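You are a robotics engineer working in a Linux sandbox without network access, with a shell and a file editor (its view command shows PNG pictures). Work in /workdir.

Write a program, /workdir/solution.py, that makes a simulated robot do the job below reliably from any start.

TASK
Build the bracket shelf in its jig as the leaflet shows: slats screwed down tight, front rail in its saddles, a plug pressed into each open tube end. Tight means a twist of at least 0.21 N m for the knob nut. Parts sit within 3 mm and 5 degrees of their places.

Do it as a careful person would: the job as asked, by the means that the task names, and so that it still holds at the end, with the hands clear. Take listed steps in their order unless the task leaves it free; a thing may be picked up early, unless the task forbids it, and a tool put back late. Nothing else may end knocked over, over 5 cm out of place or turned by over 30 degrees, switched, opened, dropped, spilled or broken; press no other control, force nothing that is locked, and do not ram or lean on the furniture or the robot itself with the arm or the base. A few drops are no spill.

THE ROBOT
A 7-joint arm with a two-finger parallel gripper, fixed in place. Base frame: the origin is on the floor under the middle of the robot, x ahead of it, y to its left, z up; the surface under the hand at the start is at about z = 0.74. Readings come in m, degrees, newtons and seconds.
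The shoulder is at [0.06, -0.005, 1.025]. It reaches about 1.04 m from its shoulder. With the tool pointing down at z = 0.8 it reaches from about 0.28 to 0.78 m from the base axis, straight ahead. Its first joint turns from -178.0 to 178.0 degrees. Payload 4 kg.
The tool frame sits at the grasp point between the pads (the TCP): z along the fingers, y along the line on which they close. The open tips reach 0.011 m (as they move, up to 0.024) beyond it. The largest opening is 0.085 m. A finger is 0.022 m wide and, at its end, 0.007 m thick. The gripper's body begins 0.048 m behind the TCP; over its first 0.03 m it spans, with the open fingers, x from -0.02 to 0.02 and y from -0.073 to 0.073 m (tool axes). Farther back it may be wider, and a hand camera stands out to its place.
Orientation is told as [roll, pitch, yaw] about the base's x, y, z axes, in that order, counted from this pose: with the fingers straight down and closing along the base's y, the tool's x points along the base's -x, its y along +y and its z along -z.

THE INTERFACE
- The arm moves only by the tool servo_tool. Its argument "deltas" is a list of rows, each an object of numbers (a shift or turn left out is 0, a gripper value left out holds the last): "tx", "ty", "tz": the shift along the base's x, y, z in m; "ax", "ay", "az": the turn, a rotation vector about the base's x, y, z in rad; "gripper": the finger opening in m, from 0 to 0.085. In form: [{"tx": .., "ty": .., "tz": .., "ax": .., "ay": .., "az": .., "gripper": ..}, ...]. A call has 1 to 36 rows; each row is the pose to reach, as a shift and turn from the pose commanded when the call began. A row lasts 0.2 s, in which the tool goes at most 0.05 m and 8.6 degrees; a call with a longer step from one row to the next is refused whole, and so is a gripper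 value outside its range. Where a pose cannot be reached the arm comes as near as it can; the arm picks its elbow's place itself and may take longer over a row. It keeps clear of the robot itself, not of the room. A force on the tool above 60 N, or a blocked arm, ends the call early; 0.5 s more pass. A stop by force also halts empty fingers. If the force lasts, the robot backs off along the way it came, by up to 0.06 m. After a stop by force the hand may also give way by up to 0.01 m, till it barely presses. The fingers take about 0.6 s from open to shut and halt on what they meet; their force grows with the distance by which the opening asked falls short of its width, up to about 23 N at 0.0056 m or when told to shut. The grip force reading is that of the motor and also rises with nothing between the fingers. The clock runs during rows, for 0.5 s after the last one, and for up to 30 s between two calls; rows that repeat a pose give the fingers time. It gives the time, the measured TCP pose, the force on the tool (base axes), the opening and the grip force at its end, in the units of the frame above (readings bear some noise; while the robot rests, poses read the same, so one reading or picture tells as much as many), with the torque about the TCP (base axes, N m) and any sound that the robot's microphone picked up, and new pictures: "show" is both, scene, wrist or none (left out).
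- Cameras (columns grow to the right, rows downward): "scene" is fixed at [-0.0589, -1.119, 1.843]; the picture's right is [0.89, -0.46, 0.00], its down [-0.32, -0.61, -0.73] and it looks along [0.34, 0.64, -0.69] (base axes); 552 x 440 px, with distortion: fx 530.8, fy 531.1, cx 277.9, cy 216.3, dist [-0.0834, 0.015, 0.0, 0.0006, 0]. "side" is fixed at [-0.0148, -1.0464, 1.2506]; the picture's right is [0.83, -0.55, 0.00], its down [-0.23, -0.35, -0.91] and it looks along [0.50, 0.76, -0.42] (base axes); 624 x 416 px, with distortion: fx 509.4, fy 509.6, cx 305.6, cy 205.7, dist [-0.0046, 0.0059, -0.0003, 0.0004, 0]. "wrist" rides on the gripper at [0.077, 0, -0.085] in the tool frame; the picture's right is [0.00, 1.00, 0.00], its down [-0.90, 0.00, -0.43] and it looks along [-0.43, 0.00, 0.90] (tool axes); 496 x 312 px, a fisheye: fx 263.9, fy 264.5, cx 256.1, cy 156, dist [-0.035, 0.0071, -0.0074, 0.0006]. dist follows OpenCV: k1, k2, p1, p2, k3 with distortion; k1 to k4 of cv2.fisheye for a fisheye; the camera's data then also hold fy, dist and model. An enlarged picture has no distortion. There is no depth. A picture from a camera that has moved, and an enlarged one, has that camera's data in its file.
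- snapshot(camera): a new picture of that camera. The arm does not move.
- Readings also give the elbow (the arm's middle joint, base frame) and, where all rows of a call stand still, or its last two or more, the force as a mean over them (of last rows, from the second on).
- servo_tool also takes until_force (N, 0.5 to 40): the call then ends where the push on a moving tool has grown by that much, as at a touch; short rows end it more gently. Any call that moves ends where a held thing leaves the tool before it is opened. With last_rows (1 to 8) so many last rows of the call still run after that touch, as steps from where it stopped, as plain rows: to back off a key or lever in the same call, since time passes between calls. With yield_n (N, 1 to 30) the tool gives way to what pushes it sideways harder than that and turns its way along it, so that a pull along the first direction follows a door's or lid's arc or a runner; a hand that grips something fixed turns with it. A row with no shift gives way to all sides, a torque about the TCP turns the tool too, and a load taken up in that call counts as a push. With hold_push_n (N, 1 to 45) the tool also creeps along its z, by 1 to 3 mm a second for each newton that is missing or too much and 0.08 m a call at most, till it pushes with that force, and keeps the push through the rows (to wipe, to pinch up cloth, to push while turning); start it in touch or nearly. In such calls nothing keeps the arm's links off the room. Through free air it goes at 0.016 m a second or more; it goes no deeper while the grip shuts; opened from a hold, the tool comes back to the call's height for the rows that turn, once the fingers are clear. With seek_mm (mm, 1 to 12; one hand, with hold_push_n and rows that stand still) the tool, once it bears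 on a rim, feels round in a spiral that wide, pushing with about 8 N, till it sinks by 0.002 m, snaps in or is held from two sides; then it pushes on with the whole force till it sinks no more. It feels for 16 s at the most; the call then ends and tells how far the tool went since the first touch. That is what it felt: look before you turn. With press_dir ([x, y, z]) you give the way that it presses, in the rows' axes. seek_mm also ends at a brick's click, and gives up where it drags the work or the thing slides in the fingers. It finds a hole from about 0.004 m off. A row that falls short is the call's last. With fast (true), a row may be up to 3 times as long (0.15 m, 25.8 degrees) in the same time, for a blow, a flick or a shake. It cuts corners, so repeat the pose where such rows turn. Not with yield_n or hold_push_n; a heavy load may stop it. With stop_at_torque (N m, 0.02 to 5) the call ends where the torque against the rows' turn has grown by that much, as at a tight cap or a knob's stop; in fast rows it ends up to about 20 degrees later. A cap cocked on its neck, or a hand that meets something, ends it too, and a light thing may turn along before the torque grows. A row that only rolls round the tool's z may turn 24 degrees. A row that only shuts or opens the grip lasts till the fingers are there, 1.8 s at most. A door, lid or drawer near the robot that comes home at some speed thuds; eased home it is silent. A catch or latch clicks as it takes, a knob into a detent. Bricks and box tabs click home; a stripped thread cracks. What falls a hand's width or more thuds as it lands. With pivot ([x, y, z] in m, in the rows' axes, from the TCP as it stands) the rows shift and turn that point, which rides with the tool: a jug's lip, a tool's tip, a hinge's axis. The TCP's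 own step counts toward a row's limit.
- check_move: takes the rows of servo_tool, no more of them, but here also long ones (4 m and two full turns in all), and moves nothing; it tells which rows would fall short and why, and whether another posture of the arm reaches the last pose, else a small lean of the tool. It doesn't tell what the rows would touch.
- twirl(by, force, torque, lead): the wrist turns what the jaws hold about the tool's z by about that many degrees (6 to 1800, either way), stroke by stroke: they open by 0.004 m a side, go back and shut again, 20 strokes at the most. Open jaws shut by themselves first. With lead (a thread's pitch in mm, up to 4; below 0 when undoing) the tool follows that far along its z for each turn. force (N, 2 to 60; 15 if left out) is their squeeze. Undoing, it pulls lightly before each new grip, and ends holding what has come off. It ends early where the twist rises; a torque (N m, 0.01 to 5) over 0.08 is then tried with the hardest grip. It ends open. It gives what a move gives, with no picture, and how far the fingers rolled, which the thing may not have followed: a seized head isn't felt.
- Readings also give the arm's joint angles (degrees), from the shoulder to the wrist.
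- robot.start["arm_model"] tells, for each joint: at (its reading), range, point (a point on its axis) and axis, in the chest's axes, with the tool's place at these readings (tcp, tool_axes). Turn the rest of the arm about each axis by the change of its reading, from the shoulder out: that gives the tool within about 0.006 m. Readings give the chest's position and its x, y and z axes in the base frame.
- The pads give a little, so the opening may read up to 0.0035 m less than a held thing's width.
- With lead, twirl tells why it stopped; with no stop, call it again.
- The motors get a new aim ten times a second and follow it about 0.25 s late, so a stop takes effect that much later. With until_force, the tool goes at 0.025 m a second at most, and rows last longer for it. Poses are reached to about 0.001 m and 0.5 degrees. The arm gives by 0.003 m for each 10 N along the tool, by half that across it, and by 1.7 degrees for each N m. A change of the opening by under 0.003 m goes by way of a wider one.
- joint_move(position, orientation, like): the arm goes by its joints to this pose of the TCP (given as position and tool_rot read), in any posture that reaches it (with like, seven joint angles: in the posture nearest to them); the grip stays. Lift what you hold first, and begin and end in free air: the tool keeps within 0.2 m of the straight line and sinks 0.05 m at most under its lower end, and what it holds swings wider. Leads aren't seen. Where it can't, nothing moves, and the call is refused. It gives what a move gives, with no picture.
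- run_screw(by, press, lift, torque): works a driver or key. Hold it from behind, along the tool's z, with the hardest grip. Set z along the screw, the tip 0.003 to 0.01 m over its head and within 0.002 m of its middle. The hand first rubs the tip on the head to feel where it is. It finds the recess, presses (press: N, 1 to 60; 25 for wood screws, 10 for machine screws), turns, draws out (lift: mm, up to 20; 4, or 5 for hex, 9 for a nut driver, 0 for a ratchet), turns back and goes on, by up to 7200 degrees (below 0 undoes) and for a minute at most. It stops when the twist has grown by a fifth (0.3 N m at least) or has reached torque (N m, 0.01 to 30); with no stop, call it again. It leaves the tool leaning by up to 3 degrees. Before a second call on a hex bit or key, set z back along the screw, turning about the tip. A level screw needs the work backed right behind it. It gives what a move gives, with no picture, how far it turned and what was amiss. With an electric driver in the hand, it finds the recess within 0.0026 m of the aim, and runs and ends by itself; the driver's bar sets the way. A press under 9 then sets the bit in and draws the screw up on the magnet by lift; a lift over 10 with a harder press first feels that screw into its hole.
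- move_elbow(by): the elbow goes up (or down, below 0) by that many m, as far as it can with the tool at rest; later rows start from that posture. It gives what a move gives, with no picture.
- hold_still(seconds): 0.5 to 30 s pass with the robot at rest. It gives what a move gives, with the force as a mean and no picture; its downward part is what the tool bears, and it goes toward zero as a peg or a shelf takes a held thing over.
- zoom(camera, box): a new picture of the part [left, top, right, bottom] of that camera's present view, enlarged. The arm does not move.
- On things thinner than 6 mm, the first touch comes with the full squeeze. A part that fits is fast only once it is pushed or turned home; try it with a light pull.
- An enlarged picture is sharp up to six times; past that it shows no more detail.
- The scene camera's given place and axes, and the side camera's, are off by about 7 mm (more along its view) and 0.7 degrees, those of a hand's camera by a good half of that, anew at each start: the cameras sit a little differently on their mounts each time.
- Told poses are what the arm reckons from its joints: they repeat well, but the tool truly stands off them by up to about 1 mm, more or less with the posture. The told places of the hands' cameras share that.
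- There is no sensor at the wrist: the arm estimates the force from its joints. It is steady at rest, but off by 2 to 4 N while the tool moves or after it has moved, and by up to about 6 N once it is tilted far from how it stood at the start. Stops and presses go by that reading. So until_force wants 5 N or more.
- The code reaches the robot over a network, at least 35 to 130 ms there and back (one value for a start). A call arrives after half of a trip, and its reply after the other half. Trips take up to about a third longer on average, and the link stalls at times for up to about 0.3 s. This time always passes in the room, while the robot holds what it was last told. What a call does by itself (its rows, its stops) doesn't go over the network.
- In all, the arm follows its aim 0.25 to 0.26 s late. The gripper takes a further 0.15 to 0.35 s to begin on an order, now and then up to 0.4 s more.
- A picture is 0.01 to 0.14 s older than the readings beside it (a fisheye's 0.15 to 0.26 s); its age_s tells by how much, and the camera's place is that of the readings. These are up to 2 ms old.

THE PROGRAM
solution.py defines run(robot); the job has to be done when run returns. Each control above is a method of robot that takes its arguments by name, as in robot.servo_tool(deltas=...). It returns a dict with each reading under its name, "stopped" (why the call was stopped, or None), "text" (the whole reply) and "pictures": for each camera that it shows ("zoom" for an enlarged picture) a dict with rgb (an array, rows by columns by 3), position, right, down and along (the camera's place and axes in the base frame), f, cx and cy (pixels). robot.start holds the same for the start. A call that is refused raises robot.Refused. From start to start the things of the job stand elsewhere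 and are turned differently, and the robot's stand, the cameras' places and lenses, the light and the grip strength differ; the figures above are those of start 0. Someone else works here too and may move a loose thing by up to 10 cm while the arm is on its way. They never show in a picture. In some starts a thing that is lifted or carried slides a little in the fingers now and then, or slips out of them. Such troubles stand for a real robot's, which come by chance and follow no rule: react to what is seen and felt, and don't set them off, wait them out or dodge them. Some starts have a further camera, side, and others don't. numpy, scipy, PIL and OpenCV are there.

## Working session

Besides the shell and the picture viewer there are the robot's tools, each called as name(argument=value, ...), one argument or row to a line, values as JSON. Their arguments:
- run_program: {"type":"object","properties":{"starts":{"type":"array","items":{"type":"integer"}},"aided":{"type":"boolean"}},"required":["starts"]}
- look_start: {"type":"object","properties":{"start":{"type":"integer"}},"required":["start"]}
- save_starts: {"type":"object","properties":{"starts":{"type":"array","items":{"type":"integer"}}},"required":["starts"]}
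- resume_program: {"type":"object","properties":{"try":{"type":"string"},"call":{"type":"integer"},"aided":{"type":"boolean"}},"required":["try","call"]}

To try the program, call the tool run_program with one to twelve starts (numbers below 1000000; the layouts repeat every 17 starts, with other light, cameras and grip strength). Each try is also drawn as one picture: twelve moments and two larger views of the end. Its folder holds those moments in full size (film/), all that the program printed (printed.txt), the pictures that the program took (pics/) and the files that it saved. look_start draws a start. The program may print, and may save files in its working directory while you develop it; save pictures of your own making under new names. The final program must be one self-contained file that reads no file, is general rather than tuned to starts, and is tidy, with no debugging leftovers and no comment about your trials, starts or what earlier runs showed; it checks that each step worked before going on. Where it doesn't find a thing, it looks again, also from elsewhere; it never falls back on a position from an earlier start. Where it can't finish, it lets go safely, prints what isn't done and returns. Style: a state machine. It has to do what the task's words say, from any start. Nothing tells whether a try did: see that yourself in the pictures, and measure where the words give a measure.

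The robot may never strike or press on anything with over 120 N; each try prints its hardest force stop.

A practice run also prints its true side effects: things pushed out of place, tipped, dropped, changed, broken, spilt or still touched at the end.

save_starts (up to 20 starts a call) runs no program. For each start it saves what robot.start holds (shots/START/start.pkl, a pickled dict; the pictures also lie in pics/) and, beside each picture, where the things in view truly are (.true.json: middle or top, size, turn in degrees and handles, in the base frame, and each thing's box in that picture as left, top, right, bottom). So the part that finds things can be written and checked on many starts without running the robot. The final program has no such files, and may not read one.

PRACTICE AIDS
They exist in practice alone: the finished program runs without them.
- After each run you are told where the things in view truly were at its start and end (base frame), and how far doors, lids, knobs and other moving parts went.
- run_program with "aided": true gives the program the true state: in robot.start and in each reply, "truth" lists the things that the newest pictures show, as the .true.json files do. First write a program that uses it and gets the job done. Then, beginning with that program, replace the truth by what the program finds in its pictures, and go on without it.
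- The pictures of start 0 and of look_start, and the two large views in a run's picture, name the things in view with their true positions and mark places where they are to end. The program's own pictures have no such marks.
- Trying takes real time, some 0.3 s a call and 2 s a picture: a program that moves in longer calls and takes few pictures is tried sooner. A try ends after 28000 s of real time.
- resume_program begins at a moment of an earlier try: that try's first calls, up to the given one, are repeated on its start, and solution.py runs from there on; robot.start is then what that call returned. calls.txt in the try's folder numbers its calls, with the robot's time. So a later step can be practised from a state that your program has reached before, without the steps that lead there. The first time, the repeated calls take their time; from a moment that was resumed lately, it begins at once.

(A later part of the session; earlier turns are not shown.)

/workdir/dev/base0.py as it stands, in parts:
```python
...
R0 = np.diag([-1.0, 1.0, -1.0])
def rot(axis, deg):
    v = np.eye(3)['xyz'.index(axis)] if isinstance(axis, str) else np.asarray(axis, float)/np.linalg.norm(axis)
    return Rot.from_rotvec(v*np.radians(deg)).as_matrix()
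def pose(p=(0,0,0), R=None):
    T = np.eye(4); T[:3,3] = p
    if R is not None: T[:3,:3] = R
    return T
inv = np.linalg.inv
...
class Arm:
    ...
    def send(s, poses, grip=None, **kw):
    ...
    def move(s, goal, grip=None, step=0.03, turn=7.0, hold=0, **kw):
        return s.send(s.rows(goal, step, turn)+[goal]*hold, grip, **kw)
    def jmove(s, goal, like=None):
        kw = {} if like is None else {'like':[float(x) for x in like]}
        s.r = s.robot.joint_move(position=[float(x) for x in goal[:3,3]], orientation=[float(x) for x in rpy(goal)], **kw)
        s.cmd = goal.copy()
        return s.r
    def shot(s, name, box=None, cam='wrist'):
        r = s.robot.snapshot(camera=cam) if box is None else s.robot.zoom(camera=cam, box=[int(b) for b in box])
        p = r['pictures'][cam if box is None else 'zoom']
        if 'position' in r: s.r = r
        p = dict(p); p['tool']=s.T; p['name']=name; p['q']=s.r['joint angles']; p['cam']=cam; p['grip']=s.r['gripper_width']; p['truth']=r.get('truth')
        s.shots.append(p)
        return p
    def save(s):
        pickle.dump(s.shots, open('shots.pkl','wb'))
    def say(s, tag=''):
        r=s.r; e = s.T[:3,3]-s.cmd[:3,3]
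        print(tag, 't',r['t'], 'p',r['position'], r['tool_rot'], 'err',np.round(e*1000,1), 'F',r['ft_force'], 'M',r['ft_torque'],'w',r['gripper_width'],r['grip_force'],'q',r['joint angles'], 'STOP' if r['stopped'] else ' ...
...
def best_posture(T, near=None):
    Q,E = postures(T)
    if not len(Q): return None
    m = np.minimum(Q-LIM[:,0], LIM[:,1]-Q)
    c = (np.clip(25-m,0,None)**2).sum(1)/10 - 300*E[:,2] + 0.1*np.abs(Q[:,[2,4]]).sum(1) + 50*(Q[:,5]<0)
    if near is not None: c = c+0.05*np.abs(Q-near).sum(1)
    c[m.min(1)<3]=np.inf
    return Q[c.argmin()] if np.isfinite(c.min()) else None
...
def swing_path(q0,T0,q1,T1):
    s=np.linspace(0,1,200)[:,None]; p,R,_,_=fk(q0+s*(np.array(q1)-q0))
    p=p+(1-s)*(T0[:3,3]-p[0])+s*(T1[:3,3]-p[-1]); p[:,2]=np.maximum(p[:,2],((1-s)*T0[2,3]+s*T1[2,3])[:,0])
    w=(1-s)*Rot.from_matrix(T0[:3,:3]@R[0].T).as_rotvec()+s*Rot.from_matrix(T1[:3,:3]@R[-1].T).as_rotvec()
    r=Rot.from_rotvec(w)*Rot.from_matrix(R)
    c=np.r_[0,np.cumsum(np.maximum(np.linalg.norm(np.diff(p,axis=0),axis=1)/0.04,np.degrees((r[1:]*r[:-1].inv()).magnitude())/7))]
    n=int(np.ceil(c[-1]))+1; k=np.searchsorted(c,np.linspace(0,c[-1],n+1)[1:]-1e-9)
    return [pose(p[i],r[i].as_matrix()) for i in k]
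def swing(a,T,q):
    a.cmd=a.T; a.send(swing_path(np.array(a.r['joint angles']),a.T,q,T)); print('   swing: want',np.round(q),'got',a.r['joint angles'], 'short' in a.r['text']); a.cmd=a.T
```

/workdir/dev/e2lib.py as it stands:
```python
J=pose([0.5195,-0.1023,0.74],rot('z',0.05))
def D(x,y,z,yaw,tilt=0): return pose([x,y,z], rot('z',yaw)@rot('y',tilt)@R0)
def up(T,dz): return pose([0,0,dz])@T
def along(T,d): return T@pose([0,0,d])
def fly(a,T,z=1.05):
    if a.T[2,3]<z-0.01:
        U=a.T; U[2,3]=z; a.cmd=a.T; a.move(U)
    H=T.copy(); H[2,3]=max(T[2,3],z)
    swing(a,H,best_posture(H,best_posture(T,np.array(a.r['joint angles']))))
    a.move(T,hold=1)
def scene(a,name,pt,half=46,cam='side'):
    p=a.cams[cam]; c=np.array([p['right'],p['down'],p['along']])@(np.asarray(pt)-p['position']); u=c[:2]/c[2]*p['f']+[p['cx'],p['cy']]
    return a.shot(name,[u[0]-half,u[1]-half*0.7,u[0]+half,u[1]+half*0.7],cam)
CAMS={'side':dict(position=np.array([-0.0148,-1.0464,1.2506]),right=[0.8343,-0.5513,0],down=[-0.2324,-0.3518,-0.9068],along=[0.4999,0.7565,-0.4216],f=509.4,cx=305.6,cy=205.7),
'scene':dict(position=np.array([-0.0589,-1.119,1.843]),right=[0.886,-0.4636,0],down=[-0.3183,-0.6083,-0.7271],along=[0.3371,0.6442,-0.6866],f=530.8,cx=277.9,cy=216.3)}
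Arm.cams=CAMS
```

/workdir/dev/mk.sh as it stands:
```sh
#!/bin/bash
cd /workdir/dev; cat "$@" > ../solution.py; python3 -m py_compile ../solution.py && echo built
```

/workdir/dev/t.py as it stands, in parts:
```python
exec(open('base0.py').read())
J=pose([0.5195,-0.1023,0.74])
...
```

```bash
cd /workdir/dev && python3 - <<'EOF'
s=open('base0.py').read()
s=s[:s.index('def swing(a')]+'''def swing(a,T,q):
    a.cmd=a.T; a.send(swing_path(np.array(a.r['joint angles']),a.T,q,T)); t=a.r['t']; got=np.array(a.r['joint angles']); short='short' in a.r['text']
    if np.abs(got-q).max()>15 or short: a.jmove(T,q)
    print('   swing: want',np.round(q),'got',got,short,a.r['joint angles'],round(a.r['t']-t,1)); a.cmd=a.T
'''
open('base0.py','w').write(s)
EOF
cat > e2.py <<'EOF'
def seat(a,S,G,tag):
    lean=pose([0,0,0.1875])@pose(R=rot('y',-0.7))@pose([0,0,-0.1875])
    a.move(pose([-0.012,0,0.034])@S@G,hold=3); a.say('hover'); a.shot('h'+tag); a.shot('h1'+tag,[100,20,400,310])
    a.move(pose([-0.0012,0,0.034])@S@lean@G,hold=1); a.say('hover2')
    a.move(pose([-0.0012,0,0.016])@S@lean@G,until_force=15,step=0.005); a.say('in')
    a.move(up(S@G,-0.002),until_force=15,step=0.005); a.say('down'); print((inv(S@G)@a.T)[:3,3], a.r['text'].split('chest axes')[1][60:])
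    a.move(a.cmd,hold=2); a.say('held'); a.shot('i'+tag,[100,20,400,310])
    a.move(a.cmd,grip=0.045);a.say('open')
    a.move(along(a.cmd,-0.05))
def run(robot):
    a = Arm(robot)
    BA=pose([0.5499,-0.5430,0.7525],rot('z',-5.58)@rot('x',-90)); BB=pose([0.3009,-0.3730,0.7525],rot('z',165.39)@rot('x',-90))
    L=J@pose([0,0.11,0.012]); Rr=J@pose([0,-0.11,0.012])
    for B,cam in ((BA,1),(BB,-1)):
        G=pose([-0.076,0.0125-0.003,0.1875], np.array([[cam,0,0],[0,0,-cam],[0,1,0]]).T)@pose([0,0,-0.0234])
        P=B@G
        a.move(a.cmd,grip=0.045)
        fly(a,along(P,-0.06),1.0); a.say('over')
        a.move(P,step=0.015,hold=1); a.say('at'); 
        a.move(a.cmd,grip=0); a.say('grip'); a.shot('g',[100,20,400,310])
        a.move(up(P,0.05),step=0.01,hold=2); a.say('lift'); a.shot('l',[100,20,400,310])
        H=P.copy(); H[2,3]=0.98; a.move(H); 
        Q=pose([-0.015,0,0.16])@L@G
        H[:3,3]=[0.40,-0.30,1.12]; swing(a,H,best_posture(H,np.array(a.r['joint angles'])))
        swing(a,Q,best_posture(Q,best_posture(L@G))); a.say('turned')
        seat(a,L,G,'L')
        a.move(up(a.cmd,0.12))
        scene(a,'out',L[:3,3]+[-0.08,-0.1,0.1],110)
        if cam==1:
            G=pose([-0.076,0,0.2+0.0234-0.021],rot('z',180)@R0)
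            fly(a,along(L@G,-0.06)); a.shot('top',[100,20,400,310]); a.move(L@G,step=0.015,hold=1); a.move(a.cmd,grip=0); a.say('grip')
            a.move(up(a.cmd,0.034),until_force=20,step=0.005); a.say('pull'); print(a.r['text'].split('chest axes')[1][60:])
            if a.r['stopped']: break
            a.move(pose([-0.02,0,0.01])@a.cmd); a.move(pose([-0.02,0,0.044])@Rr@G)
            seat(a,Rr,G,'R')
            scene(a,'out',L[:3,3]+[-0.08,-0.1,0.1],110)
    a.save()
EOF
./mk.sh base0.py e2lib.py e2.py
```

```text
built
```

run_program(
  starts=[0],
)

```text
start 0: the program ran to its end; ended at 96 s after 68 calls; force stops 1, the hardest at 60 N; side effects: shelf bracket1 is still touched; shelf bracket0 is still touched; picture: runs/008_start0/film.png
truly, at the start (base frame, m): shelf bracket middle [0.448, -0.417, 0.752], turned 170.0 degrees; shelf bracket middle [0.38, -0.51, 0.752], turned 159.0 degrees; pine slat middle [0.396, 0.097, 0.747], turned -2.0 degrees; pine slat middle [0.446, 0.203, 0.747], turned -5.0 degrees; front rail middle [0.446, 0.283, 0.752], turned -1.0 degrees; knob nut middle [0.258, -0.121, 0.75], turned 43.0 degrees; knob nut middle [0.489, -0.468, 0.75], turned -84.0 degrees; knob nut middle [0.354, -0.455, 0.75], turned -56.0 degrees; knob nut middle [0.39, -0.541, 0.75], turned -108.0 degrees; tube plug middle [0.338, 0.426, 0.758], turned -90.0 degrees; tube plug middle [0.338, 0.37, 0.758], turned -90.0 degrees; tube plug middle [0.398, 0.426, 0.758], turned -90.0 degrees; tube plug middle [0.398, 0.37, 0.758], turned -90.0 degrees; tube plug middle [0.458, 0.426, 0.758], turned -90.0 degrees; tube plug middle [0.458, 0.37, 0.758], turned -90.0 degrees
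truly, at the end (base frame, m): shelf bracket middle [0.405, -0.212, 0.866], turned -91.0 degrees; shelf bracket middle [0.387, -0.03, 0.903], turned -81.0 degrees; pine slat middle [0.396, 0.097, 0.747], turned -2.0 degrees; pine slat middle [0.446, 0.203, 0.747], turned -5.0 degrees; front rail middle [0.446, 0.283, 0.752], turned -1.0 degrees; knob nut middle [0.258, -0.121, 0.75], turned 43.0 degrees; knob nut middle [0.489, -0.468, 0.75], turned -84.0 degrees; knob nut middle [0.354, -0.455, 0.75], turned -56.0 degrees; knob nut middle [0.39, -0.541, 0.75], turned -108.0 degrees; tube plug middle [0.338, 0.426, 0.758], turned -90.0 degrees; tube plug middle [0.338, 0.37, 0.758], turned -90.0 degrees; tube plug middle [0.398, 0.426, 0.758], turned -90.0 degrees; tube plug middle [0.398, 0.37, 0.758], turned -90.0 degrees; tube plug middle [0.458, 0.426, 0.758], turned -90.0 degrees; tube plug middle [0.458, 0.37, 0.758], turned -90.0 degrees
2] [0.4, 0.2, 165.4] err [ 0.2 -0.6  0.8] F [1.2, 0.3, -6.1] M [-0.41, 0.12, -0.04] w 0.0248 23.5 q [-59.2, 55.9, 13.8, 60.2, -12.5, 64.8, 57.7]  
   swing: want [-41.  19.  -0.  69.   0.  91.  27.] got [-33.8  19.3  12.1  69.7  -4.2  91.6  30.5] False [-33.8, 19.3, 12.1, 69.7, -4.2, 91.6, 30.5] 0.0
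   swing: want [ -62.   47.  -35.   98.  -47.   98. -137.] got [ -52.5   43.8  -18.3   97.2  -52.5  106.4 -129.3] False [-60.4, 46.7, -31.9, 96.7, -48.0, 99.7, -135.3] 1.4
turned t 82.7 p [0.4283, -0.0062, 1.0992] [89.9, 0.1, 0.1] err [0. 0. 0.] F [-2.9, -3.4, -5.9] M [0.07, 0.2, -0.23] w 0.0248 22.5 q [-60.4, 46.7, -31.9, 96.7, -48.0, 99.7, -135.3]  
hover t 85.2 p [0.4196, -0.0086, 1.0012] [89.9, -1.4, 0.4] err [0. 0. 0.] F [-1.8, -4.0, -6.0] M [0.16, 0.22, -0.14] w 0.0248 23.1 q [-59.2, 57.2, -28.4, 98.8, -41.9, 93.1, -124.0] STOP stopped in row 7: the arm was blocked (hand on something outside); the commanded pose is now the measured one
hover2 t 87.2 p [0.4181, -0.0102, 0.9985] [89.6, -1.2, 0.6] err [0. 0. 0.] F [-2.9, -4.4, -6.6] M [0.08, 0.13, -0.22] w 0.0248 23.1 q [-58.9, 57.2, -27.6, 98.6, -41.7, 93.5, -123.8] STOP stopped in row 3: the arm was blocked (hand on something outside); the commanded pose is now the measured one
in t 90.0 p [0.4152, -0.0104, 0.9897] [89.5, -1.4, 0.5] err [0. 0. 0.] F [-0.6, -3.4, -5.8] M [0.05, -0.01, 0.03] w 0.0248 22.7 q [-58.7, 57.9, -26.7, 99.0, -41.3, 93.1, -122.2] STOP stopped in row 7: the arm was blocked (hand on something outside); the commanded pose is now the measured one
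down t 91.9 p [0.4255, -0.0087, 0.9717] [85.4, -0.8, -0.7] err [0. 0. 0.] F [-1.5, -2.7, -3.2] M [-0.16, 0.04, -0.11] w 0.0248 22.9 q [-57.2, 57.0, -25.1, 98.8, -41.5, 90.0, -122.3] STOP stopped in row 7: the force on the tool changed by as much as was asked; the commanded pose now lies on the row's line, as far along as the tool got
[ 0.0179  0.0322 -0.0024] , 1.0]]
hardest press of base, trunk or arm so far: 72 N
stops so far: 3
stopped in row 7: the force on the tool changed by as much as was asked; the commanded pose now lies on the row's line, as far along as the tool got
held t 93.1 p [0.4257, -0.0086, 0.9715] [85.7, -0.8, -0.6] err [ 0.2  0.1 -0.2] F [-1.8, -2.5, -6.3] M [0.23, 0.05, 0.0] w 0.0248 23.3 q [-57.1, 57.2, -25.1, 98.8, -41.5, 90.1, -122.4]  
open t 94.3 p [0.4255, -0.0084, 0.9716] [85.6, -0.9, -0.6] err [ 0.   0.3 -0.1] F [-2.3, -4.4, -0.2] M [0.24, -0.07, 0.21] w 0.0448 1.0 q [-57.1, 57.2, -25.2, 98.8, -41.5, 90.1, -122.2]
```

```bash
cd /workdir; ls; ls dev runs; cat runs/008_start0/printed.txt | cut -c1-260 | tail -80
```

```text
__pycache__
dev
pics
runs
shots
solution.py
start0
dev:
E0.npy
X0.npy
base0.py
e1.py
e2.py
e2lib.py
fit0.py
g1.py
g2.py
g3.py
g4.py
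g5.py
g6.py
g7.py
g8.py
g9.py
jig0.pkl
jigs.pkl
mk.sh
mont.py
t.py

runs:
001_start0
003_start0
004_start0
005_start0
006_start0
007_start0
008_start0
   swing: want [-39.  36.  -0.  64.  -0.  80.  33.] got [-38.1  35.9   1.9  64.3  -1.2  79.9  34.3] False [-38.1, 35.9, 1.9, 64.3, -1.2, 79.9, 34.3] 0.0
over t 9.0 p [0.4924, -0.3485, 0.8268] [-0.1, -0.1, 174.3] err [-0.1  0.5  0.4] F [-0.5, 0.7, 1.0] M [-0.15, -0.22, 0.18] w 0.0451 0.1 q [-38.1, 45.5, 1.7, 80.2, -1.5, 54.4, 34.4]  
at t 10.6 p [0.4925, -0.3491, 0.7666] [-0.1, 0.0, 174.3] err [ 0.  -0.1  0.2] F [1.3, 1.3, 1.1] M [-0.24, 0.14, 0.12] w 0.0451 0.1 q [-38.2, 50.8, 1.5, 82.2, -1.7, 47.1, 34.6]  
grip t 12.4 p [0.4925, -0.3487, 0.7667] [-0.1, 0.0, 174.3] err [0.  0.3 0.3] F [1.7, 0.3, 1.1] M [-0.26, 0.0, -0.04] w 0.0248 23.3 q [-38.2, 50.8, 1.5, 82.2, -1.7, 47.1, 34.6]  
lift t 14.7 p [0.4927, -0.3487, 0.8168] [-0.1, 0.0, 174.3] err [0.2 0.3 0.4] F [-0.1, 1.5, -6.2] M [-0.05, -0.04, -0.08] w 0.0248 22.6 q [-38.2, 46.3, 1.5, 80.7, -1.6, 53.1, 34.5]  
   swing: want [-41.  19.   0.  69.  -0.  91.  36.] got [-40.2  19.1   2.4  69.5  -0.9  91.2  36.7] False [-40.2, 19.1, 2.4, 69.5, -0.9, 91.2, 36.7] 0.0
   swing: want [-62.  47. -35.  98. -47.  98.  43.] got [-52.4  43.5 -18.6  96.9 -52.2 105.9  50.4] False [-61.5, 47.3, -33.9, 96.7, -47.4, 98.7, 43.8] 1.6
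turned t 23.2 p [0.4284, -0.0066, 1.0996] [-89.9, -0.1, 180.0] err [0. 0. 0.] F [-1.1, -3.3, -6.3] M [0.18, 0.08, 0.04] w 0.0248 23.0 q [-61.5, 47.3, -33.9, 96.7, -47.4, 98.7, 43.8]  
hover t 25.4 p [0.4314, -0.0061, 0.9726] [-90.2, 0.0, -180.0] err [-0.   0.2 -0.9] F [-1.9, -2.9, -5.8] M [-0.17, 0.1, 0.06] w 0.0248 22.9 q [-58.6, 61.8, -29.3, 97.0, -40.8, 90.4, 55.1]  
hover2 t 26.5 p [0.4425, -0.0061, 0.9726] [-90.3, 0.4, -180.0] err [0.3 0.2 0. ] F [-2.4, -2.8, -5.9] M [-0.25, 0.24, 0.02] w 0.0248 22.7 q [-57.7, 62.4, -29.6, 95.1, -41.3, 90.7, 54.4]  
in t 27.9 p [0.4422, -0.0062, 0.9541] [-89.9, 0.7, -180.0] err [-0.   0.1 -0.5] F [-3.6, -2.6, -5.0] M [-0.25, 0.32, 0.11] w 0.0253 22.7 q [-57.4, 64.4, -29.0, 94.7, -40.4, 89.7, 55.9]  
down t 29.2 p [0.4435, -0.0059, 0.9391] [-90.2, 0.3, -179.9] err [0.1 0.4 1.6] F [-1.7, -3.1, 1.3] M [-0.12, 0.21, 0.22] w 0.0253 23.1 q [-56.8, 66.4, -28.4, 93.9, -39.9, 89.2, 56.5]  
[0.0001 0.0004 0.0004] 
held t 30.4 p [0.4435, -0.0058, 0.9391] [-90.2, 0.3, -179.9] err [0.1 0.5 1.6] F [-1.0, -2.7, 3.4] M [-0.15, 0.21, 0.21] w 0.0253 23.2 q [-56.9, 66.4, -28.4, 93.9, -39.9, 89.2, 56.5]  
open t 33.0 p [0.4435, -0.0058, 0.9392] [-90.2, 0.3, -179.9] err [0.1 0.5 1.7] F [-2.3, -2.6, 0.0] M [0.03, 0.05, 0.1] w 0.0448 0.0 q [-56.9, 66.4, -28.5, 94.0, -39.9, 89.2, 56.5]  
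   swing: want [ 1. 11. -0. 94.  0. 75. -1.] got [-17.4  12.5 -22.6  92.7   4.6  76.   -5.9] False [-1.2, 11.2, -2.7, 93.3, 0.7, 75.9, -1.7] 1.8
grip t 45.1 p [0.4435, 0.008, 0.9549] [-0.1, 0.4, 180.0] err [0.1 0.4 0.5] F [0.1, 0.6, 0.0] M [-0.03, -0.19, 0.18] w 0.0248 23.2 q [1.1, 15.8, 0.2, 106.0, -0.2, 57.9, -0.8]  
pull t 47.3 p [0.4436, 0.0078, 0.9884] [-0.1, 0.2, 179.9] err [ 0.2  0.2 -0. ] F [-1.0, 1.6, -5.6] M [-0.34, -0.09, -0.04] w 0.0248 22.9 q [1.1, 13.6, 0.3, 102.0, -0.2, 64.2, -0.9]  

hover t 51.6 p [0.4314, -0.2127, 0.9886] [0.0, 0.2, 179.9] err [-0.2 -0.3  0.2] F [-0.2, -0.1, -5.5] M [-0.13, -0.02, 0.09] w 0.0248 23.2 q [-22.6, 19.1, 10.1, 94.4, -3.7, 66.7, 33.6]  
hover2 t 52.7 p [0.4422, -0.2125, 0.9871] [-0.1, 0.8, 180.0] err [-0.  -0.1 -0.4] F [-2.2, 1.1, -5.7] M [-0.27, -0.02, 0.07] w 0.0248 23.0 q [-22.4, 20.0, 9.9, 93.3, -4.2, 66.4, 33.3]  
in t 54.0 p [0.4426, -0.2123, 0.9697] [0.0, 0.9, 180.0] err [0.4 0.1 0.2] F [0.8, 0.5, -5.6] M [-0.15, 0.14, 0.16] w 0.0248 22.8 q [-22.5, 21.0, 9.7, 95.4, -4.4, 63.3, 33.5]  
down t 55.4 p [0.4431, -0.2127, 0.9551] [-0.2, 0.6, 180.0] err [-0.5 -0.3  2.7] F [-2.4, 1.5, 0.7] M [-0.18, -0.04, 0.22] w 0.0248 23.0 q [-22.6, 22.2, 9.6, 96.4, -4.7, 61.3, 33.7]  
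[-0.0005  0.0003 -0.0007] 
held t 56.5 p [0.4431, -0.2126, 0.9551] [-0.2, 0.6, 179.9] err [-0.5 -0.2  2.7] F [-2.0, 1.3, 2.1] M [-0.21, -0.19, 0.21] w 0.0248 22.4 q [-22.6, 22.2, 9.6, 96.4, -4.6, 61.3, 33.7]  
open t 58.4 p [0.443, -0.2125, 0.9554] [-0.2, 0.5, 179.9] err [-0.6 -0.1  3. ] F [-0.3, 2.3, -0.7] M [-0.3, -0.07, 0.17] w 0.0448 0.1 q [-22.6, 22.2, 9.6, 96.4, -4.6, 61.4, 33.6]  
   swing: want [-65.  49.  -0.  39.   0.  92.  50.] got [-60.4  49.3  14.6  39.3 -10.8  92.4  55.1] False [-60.4, 49.3, 14.6, 39.3, -10.8, 92.4, 55.1] 0.0
over t 64.9 p [0.3269, -0.5739, 0.827] [0.0, 0.1, 165.4] err [-0.2 -0.3  0.6] F [-1.3, 1.5, 0.5] M [-0.28, -0.23, 0.12] w 0.0448 0.0 q [-59.8, 55.4, 12.8, 59.2, -11.6, 66.5, 57.2]  
at t 66.7 p [0.3273, -0.5734, 0.7668] [0.0, 0.1, 165.4] err [0.2 0.2 0.4] F [-2.1, 0.7, 0.4] M [-0.3, -0.38, 0.2] w 0.0448 0.0 q [-59.3, 59.8, 13.4, 61.8, -13.5, 59.8, 58.4]  
grip t 68.4 p [0.3265, -0.5733, 0.7666] [-0.1, 0.0, 165.4] err [-0.6  0.3  0.2] F [-3.1, 2.8, -0.2] M [-0.24, -0.26, 0.08] w 0.0248 23.1 q [-59.4, 59.8, 13.4, 61.7, -13.4, 60.0, 58.5]  
lift t 70.6 p [0.3273, -0.5742, 0.8172] [0.4, 0.2, 165.4] err [ 0.2 -0.6  0.8] F [1.2, 0.3, -6.1] M [-0.41, 0.12, -0.04] w 0.0248 23.5 q [-59.2, 55.9, 13.8, 60.2, -12.5, 64.8, 57.7]  
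   swing: want [-41.  19.  -0.  69.   0.  91.  27.] got [-33.8  19.3  12.1  69.7  -4.2  91.6  30.5] False [-33.8, 19.3, 12.1, 69.7, -4.2, 91.6, 30.5] 0.0
   swing: want [ -62.   47.  -35.   98.  -47.   98. -137.] got [ -52.5   43.8  -18.3   97.2  -52.5  106.4 -129.3] False [-60.4, 46.7, -31.9, 96.7, -48.0, 99.7, -135.3] 1.4
turned t 82.7 p [0.4283, -0.0062, 1.0992] [89.9, 0.1, 0.1] err [0. 0. 0.] F [-2.9, -3.4, -5.9] M [0.07, 0.2, -0.23] w 0.0248 22.5 q [-60.4, 46.7, -31.9, 96.7, -48.0, 99.7, -135.3]  
hover t 85.2 p [0.4196, -0.0086, 1.0012] [89.9, -1.4, 0.4] err [0. 0. 0.] F [-1.8, -4.0, -6.0] M [0.16, 0.22, -0.14] w 0.0248 23.1 q [-59.2, 57.2, -28.4, 98.8, -41.9, 93.1, -124.0] STOP stopped in row 7: the arm was blocked (hand on something outside); the com
hover2 t 87.2 p [0.4181, -0.0102, 0.9985] [89.6, -1.2, 0.6] err [0. 0. 0.] F [-2.9, -4.4, -6.6] M [0.08, 0.13, -0.22] w 0.0248 23.1 q [-58.9, 57.2, -27.6, 98.6, -41.7, 93.5, -123.8] STOP stopped in row 3: the arm was blocked (hand on something outside); the co
in t 90.0 p [0.4152, -0.0104, 0.9897] [89.5, -1.4, 0.5] err [0. 0. 0.] F [-0.6, -3.4, -5.8] M [0.05, -0.01, 0.03] w 0.0248 22.7 q [-58.7, 57.9, -26.7, 99.0, -41.3, 93.1, -122.2] STOP stopped in row 7: the arm was blocked (hand on something outside); the comman
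down t 91.9 p [0.4255, -0.0087, 0.9717] [85.4, -0.8, -0.7] err [0. 0. 0.] F [-1.5, -2.7, -3.2] M [-0.16, 0.04, -0.11] w 0.0248 22.9 q [-57.2, 57.0, -25.1, 98.8, -41.5, 90.0, -122.3] STOP stopped in row 7: the force on the tool changed by as much as was asked; 
[ 0.0179  0.0322 -0.0024] , 1.0]]
hardest press of base, trunk or arm so far: 72 N
stops so far: 3
stopped in row 7: the force on the tool changed by as much as was asked; the commanded pose now lies on the row's line, as far along as the tool got
held t 93.1 p [0.4257, -0.0086, 0.9715] [85.7, -0.8, -0.6] err [ 0.2  0.1 -0.2] F [-1.8, -2.5, -6.3] M [0.23, 0.05, 0.0] w 0.0248 23.3 q [-57.1, 57.2, -25.1, 98.8, -41.5, 90.1, -122.4]  
open t 94.3 p [0.4255, -0.0084, 0.9716] [85.6, -0.9, -0.6] err [ 0.   0.3 -0.1] F [-2.3, -4.4, -0.2] M [0.24, -0.07, 0.21] w 0.0448 1.0 q [-57.1, 57.2, -25.2, 98.8, -41.5, 90.1, -122.2]  
```

```bash
cd /workdir; cat dev/base0.py; echo ------; cat dev/e2lib.py; echo ------; cat dev/e2.py
```

```text
import numpy as np, cv2, pickle, time
from scipy.spatial.transform import Rotation as Rot
np.set_printoptions(precision=4, suppress=True, linewidth=160)
R0 = np.diag([-1.0, 1.0, -1.0])
def rot(axis, deg):
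    v = np.eye(3)['xyz'.index(axis)] if isinstance(axis, str) else np.asarray(axis, float)/np.linalg.norm(axis)
    return Rot.from_rotvec(v*np.radians(deg)).as_matrix()
def pose(p=(0,0,0), R=None):
    T = np.eye(4); T[:3,3] = p
    if R is not None: T[:3,:3] = R
    return T
inv = np.linalg.inv
def tool_pose(r):
    return pose(r['position'], Rot.from_euler('xyz', r['tool_rot'], degrees=True).as_matrix() @ R0)
def rpy(T):
    return Rot.from_matrix(T[:3,:3] @ R0).as_euler('xyz', degrees=True)
class Kin:
    def __init__(s, start):
        m = start['arm_model']
        C = pose(start['chest position'], np.array(start['chest axes']).T)
        s.q0 = np.array(m['at']); s.lim = np.array(m['range'])
        s.pt = np.array(m['point']) @ C[:3,:3].T + C[:3,3]
        ax = np.array(m['axis']) @ C[:3,:3].T
        s.ax = ax/np.linalg.norm(ax,axis=1)[:,None]
        s.T0 = C @ pose(m['tcp'], Rot.from_matrix(np.array(m['tool_axes']).T).as_matrix())
    def fk(s, q):
        T = np.eye(4); P=[]; A=[]
        for p,a,d in zip(s.pt, s.ax, np.radians(np.asarray(q)-s.q0)):
            P.append(T[:3,:3]@p+T[:3,3]); A.append(T[:3,:3]@a)
            R = cv2.Rodrigues(a*d)[0]
            T = T @ pose(p-R@p, R)
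        return T@s.T0, np.array(P), np.array(A)
class Arm:
    def __init__(s, robot):
        s.robot = robot; s.r = robot.start; s.cmd = tool_pose(s.r); s.shots=[]
    @property
    def T(s): return tool_pose(s.r)
    def rows(s, goal, step=0.03, turn=7.0, start=None):
        a = s.cmd if start is None else start
        d = goal[:3,3]-a[:3,3]; w = Rot.from_matrix(goal[:3,:3]@a[:3,:3].T).as_rotvec()
        n = max(1, int(np.ceil(max(np.linalg.norm(d)/step, np.degrees(np.linalg.norm(w))/turn))))
        return [pose(a[:3,3]+d*k/n, Rot.from_rotvec(w*k/n).as_matrix()@a[:3,:3]) for k in range(1,n+1)]
    def send(s, poses, grip=None, **kw):
        while poses:
            part, poses = poses[:36], poses[36:]
            rows=[]
            for T in part:
                d = T[:3,3]-s.cmd[:3,3]; w = Rot.from_matrix(T[:3,:3]@s.cmd[:3,:3].T).as_rotvec()
                row = dict(zip(('tx','ty','tz','ax','ay','az'), map(float, np.r_[d,w])))
                if grip is not None: row['gripper']=float(grip)
                rows.append(row)
            s.r = s.robot.servo_tool(deltas=rows, **kw)
            s.cmd = part[-1]
            if s.r['stopped'] or 'hold_push_n' in kw or 'yield_n' in kw:
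                s.cmd = s.T
                break
        return s.r
    def move(s, goal, grip=None, step=0.03, turn=7.0, hold=0, **kw):
        return s.send(s.rows(goal, step, turn)+[goal]*hold, grip, **kw)
    def jmove(s, goal, like=None):
        kw = {} if like is None else {'like':[float(x) for x in like]}
        s.r = s.robot.joint_move(position=[float(x) for x in goal[:3,3]], orientation=[float(x) for x in rpy(goal)], **kw)
        s.cmd = goal.copy()
        return s.r
    def shot(s, name, box=None, cam='wrist'):
        r = s.robot.snapshot(camera=cam) if box is None else s.robot.zoom(camera=cam, box=[int(b) for b in box])
        p = r['pictures'][cam if box is None else 'zoom']
        if 'position' in r: s.r = r
        p = dict(p); p['tool']=s.T; p['name']=name; p['q']=s.r['joint angles']; p['cam']=cam; p['grip']=s.r['gripper_width']; p['truth']=r.get('truth')
        s.shots.append(p)
        return p
    def save(s):
        pickle.dump(s.shots, open('shots.pkl','wb'))
    def say(s, tag=''):
        r=s.r; e = s.T[:3,3]-s.cmd[:3,3]
        print(tag, 't',r['t'], 'p',r['position'], r['tool_rot'], 'err',np.round(e*1000,1), 'F',r['ft_force'], 'M',r['ft_torque'],'w',r['gripper_width'],r['grip_force'],'q',r['joint angles'], 'STOP' if r['stopped'] else '', r['stopped'] or '')
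CAM = pose([0.077,0,-0.085], np.array([[0,1,0],[-0.902,0,-0.4317],[-0.4317,0,0.902]]).T)
def box_at(T, pt, half):
    c = inv(T@CAM)@np.r_[pt,1]
    th = np.arctan2(np.hypot(c[0],c[1]), c[2]); d = c[:2]/max(np.hypot(c[0],c[1]),1e-9)
    u = np.array([256.1,156])+264*th*(1-0.035*th*th)*d
    hw, hh = half, min(half,150)
    u = np.clip(u,[hw,hh],[496-hw,312-hh])
    return [u[0]-hw,u[1]-hh,u[0]+hw,u[1]+hh]
SH = np.array([0.06,0,1.025]); L1,L2,L3 = 0.4208,0.3143,0.3095
LIM = np.array([[-175,175],[-126,126],[-175,175],[2,145],[-175,175],[-117,117],[-175,175.]])
def _rz(a):
    c,s=np.cos(a),np.sin(a); o=np.zeros_like(a); return np.stack([c,-s,o,s,c,o,o,o,o+1],-1).reshape(-1,3,3)
def _ry(a):
    c,s=np.cos(a),np.sin(a); o=np.zeros_like(a); return np.stack([c,o,s,o,o+1,o,-s,o,c],-1).reshape(-1,3,3)
def postures(T, swivel=np.arange(-90,91,5.)):
    W = T[:3,3]-L3*T[:3,2]; v = W-SH; d = np.linalg.norm(v)
    if not 0.2<d<L1+L2-1e-3: return np.zeros((0,7)), np.zeros((0,3))
    v/=d; up = np.array([0,0,1.])-v*v[2]; up/=np.linalg.norm(up); side=np.cross(v,up)
    al = np.arccos((L1*L1+d*d-L2*L2)/(2*L1*d)); s=np.radians(swivel)[:,None]
    u = np.cos(al)*v+np.sin(al)*(np.cos(s)*up+np.sin(s)*side); E=SH+L1*u; f=(W-E)/L2
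    out=[];El=[]
    for sg in (1,-1):
        q1=np.arctan2(sg*u[:,1],sg*u[:,0]); q2=sg*np.arccos(u[:,2]); A=_rz(q1)@_ry(q2)
        g=np.einsum('nji,nj->ni',A,f); q3=-np.arctan2(g[:,1],g[:,0]); q4=np.arccos(np.clip(g[:,2],-1,1))
        B=A@_rz(-q3)@_ry(q4); M=B.transpose(0,2,1)@T[:3,:3]@np.diag([-1,-1,1.])
        for sw in (1,-1):
            q6=sw*np.arccos(np.clip(M[:,2,2],-1,1)); q5=-np.arctan2(sw*M[:,1,2],sw*M[:,0,2]); q7=-np.arctan2(sw*M[:,2,1],-sw*M[:,2,0])
            out.append(np.degrees(np.stack([q1,q2,q3,q4,q5,q6,q7],1))); El.append(E)
    return np.vstack(out), np.vstack(El)
def best_posture(T, near=None):
    Q,E = postures(T)
    if not len(Q): return None
    m = np.minimum(Q-LIM[:,0], LIM[:,1]-Q)
    c = (np.clip(25-m,0,None)**2).sum(1)/10 - 300*E[:,2] + 0.1*np.abs(Q[:,[2,4]]).sum(1) + 50*(Q[:,5]<0)
    if near is not None: c = c+0.05*np.abs(Q-near).sum(1)
    c[m.min(1)<3]=np.inf
    return Q[c.argmin()] if np.isfinite(c.min()) else None
def look(target, dist, az, el, spin=0):
    # camera on the line from target toward (az, el); fingers on the lower side unless spun
    d = rot('z',az)@rot('y',-el)@np.array([1.,0,0]); z=-d; x=rot('z',az)@np.array([0,1.,0]); y=np.cross(z,x)
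    return pose(np.asarray(target)+dist*d, np.array([x,y,z]).T@rot('z',spin))@inv(CAM)

def fk(q):
    q=np.radians(np.atleast_2d(q)); A=_rz(q[:,0])@_ry(q[:,1]); E=SH+L1*A[:,:,2]; B=A@_rz(-q[:,2])@_ry(q[:,3]); W=E+L2*B[:,:,2]
    R=B@_rz(-q[:,4])@_ry(q[:,5])@_rz(-q[:,6])@np.diag([-1,-1,1.]); return W+L3*R[:,:,2],R,E,W
def swing_path(q0,T0,q1,T1):
    s=np.linspace(0,1,200)[:,None]; p,R,_,_=fk(q0+s*(np.array(q1)-q0))
    p=p+(1-s)*(T0[:3,3]-p[0])+s*(T1[:3,3]-p[-1]); p[:,2]=np.maximum(p[:,2],((1-s)*T0[2,3]+s*T1[2,3])[:,0])
    w=(1-s)*Rot.from_matrix(T0[:3,:3]@R[0].T).as_rotvec()+s*Rot.from_matrix(T1[:3,:3]@R[-1].T).as_rotvec()
    r=Rot.from_rotvec(w)*Rot.from_matrix(R)
    c=np.r_[0,np.cumsum(np.maximum(np.linalg.norm(np.diff(p,axis=0),axis=1)/0.04,np.degrees((r[1:]*r[:-1].inv()).magnitude())/7))]
    n=int(np.ceil(c[-1]))+1; k=np.searchsorted(c,np.linspace(0,c[-1],n+1)[1:]-1e-9)
    return [pose(p[i],r[i].as_matrix()) for i in k]
def swing(a,T,q):
    a.cmd=a.T; a.send(swing_path(np.array(a.r['joint angles']),a.T,q,T)); t=a.r['t']; got=np.array(a.r['joint angles']); short='short' in a.r['text']
    if np.abs(got-q).max()>15 or short: a.jmove(T,q)
    print('   swing: want',np.round(q),'got',got,short,a.r['joint angles'],round(a.r['t']-t,1)); a.cmd=a.T
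------
J=pose([0.5195,-0.1023,0.74],rot('z',0.05))
def D(x,y,z,yaw,tilt=0): return pose([x,y,z], rot('z',yaw)@rot('y',tilt)@R0)
def up(T,dz): return pose([0,0,dz])@T
def along(T,d): return T@pose([0,0,d])
def fly(a,T,z=1.05):
    if a.T[2,3]<z-0.01:
        U=a.T; U[2,3]=z; a.cmd=a.T; a.move(U)
    H=T.copy(); H[2,3]=max(T[2,3],z)
    swing(a,H,best_posture(H,best_posture(T,np.array(a.r['joint angles']))))
    a.move(T,hold=1)
def scene(a,name,pt,half=46,cam='side'):
    p=a.cams[cam]; c=np.array([p['right'],p['down'],p['along']])@(np.asarray(pt)-p['position']); u=c[:2]/c[2]*p['f']+[p['cx'],p['cy']]
    return a.shot(name,[u[0]-half,u[1]-half*0.7,u[0]+half,u[1]+half*0.7],cam)
CAMS={'side':dict(position=np.array([-0.0148,-1.0464,1.2506]),right=[0.8343,-0.5513,0],down=[-0.2324,-0.3518,-0.9068],along=[0.4999,0.7565,-0.4216],f=509.4,cx=305.6,cy=205.7),
'scene':dict(position=np.array([-0.0589,-1.119,1.843]),right=[0.886,-0.4636,0],down=[-0.3183,-0.6083,-0.7271],along=[0.3371,0.6442,-0.6866],f=530.8,cx=277.9,cy=216.3)}
Arm.cams=CAMS
------
def seat(a,S,G,tag):
    lean=pose([0,0,0.1875])@pose(R=rot('y',-0.7))@pose([0,0,-0.1875])
    a.move(pose([-0.012,0,0.034])@S@G,hold=3); a.say('hover'); a.shot('h'+tag); a.shot('h1'+tag,[100,20,400,310])
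    a.move(pose([-0.0012,0,0.034])@S@lean@G,hold=1); a.say('hover2')
    a.move(pose([-0.0012,0,0.016])@S@lean@G,until_force=15,step=0.005); a.say('in')
    a.move(up(S@G,-0.002),until_force=15,step=0.005); a.say('down'); print((inv(S@G)@a.T)[:3,3], a.r['text'].split('chest axes')[1][60:])
    a.move(a.cmd,hold=2); a.say('held'); a.shot('i'+tag,[100,20,400,310])
    a.move(a.cmd,grip=0.045);a.say('open')
    a.move(along(a.cmd,-0.05))
def run(robot):
    a = Arm(robot)
    BA=pose([0.5499,-0.5430,0.7525],rot('z',-5.58)@rot('x',-90)); BB=pose([0.3009,-0.3730,0.7525],rot('z',165.39)@rot('x',-90))
    L=J@pose([0,0.11,0.012]); Rr=J@pose([0,-0.11,0.012])
    for B,cam in ((BA,1),(BB,-1)):
        G=pose([-0.076,0.0125-0.003,0.1875], np.array([[cam,0,0],[0,0,-cam],[0,1,0]]).T)@pose([0,0,-0.0234])
        P=B@G
        a.move(a.cmd,grip=0.045)
        fly(a,along(P,-0.06),1.0); a.say('over')
        a.move(P,step=0.015,hold=1); a.say('at'); 
        a.move(a.cmd,grip=0); a.say('grip'); a.shot('g',[100,20,400,310])
        a.move(up(P,0.05),step=0.01,hold=2); a.say('lift'); a.shot('l',[100,20,400,310])
        H=P.copy(); H[2,3]=0.98; a.move(H); 
        Q=pose([-0.015,0,0.16])@L@G
        H[:3,3]=[0.40,-0.30,1.12]; swing(a,H,best_posture(H,np.array(a.r['joint angles'])))
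        swing(a,Q,best_posture(Q,best_posture(L@G))); a.say('turned')
        seat(a,L,G,'L')
        a.move(up(a.cmd,0.12))
        scene(a,'out',L[:3,3]+[-0.08,-0.1,0.1],110)
        if cam==1:
            G=pose([-0.076,0,0.2+0.0234-0.021],rot('z',180)@R0)
            fly(a,along(L@G,-0.06)); a.shot('top',[100,20,400,310]); a.move(L@G,step=0.015,hold=1); a.move(a.cmd,grip=0); a.say('grip')
            a.move(up(a.cmd,0.034),until_force=20,step=0.005); a.say('pull'); print(a.r['text'].split('chest axes')[1][60:])
            if a.r['stopped']: break
            a.move(pose([-0.02,0,0.01])@a.cmd); a.move(pose([-0.02,0,0.044])@Rr@G)
            seat(a,Rr,G,'R')
            scene(a,'out',L[:3,3]+[-0.08,-0.1,0.1],110)
    a.save()
```

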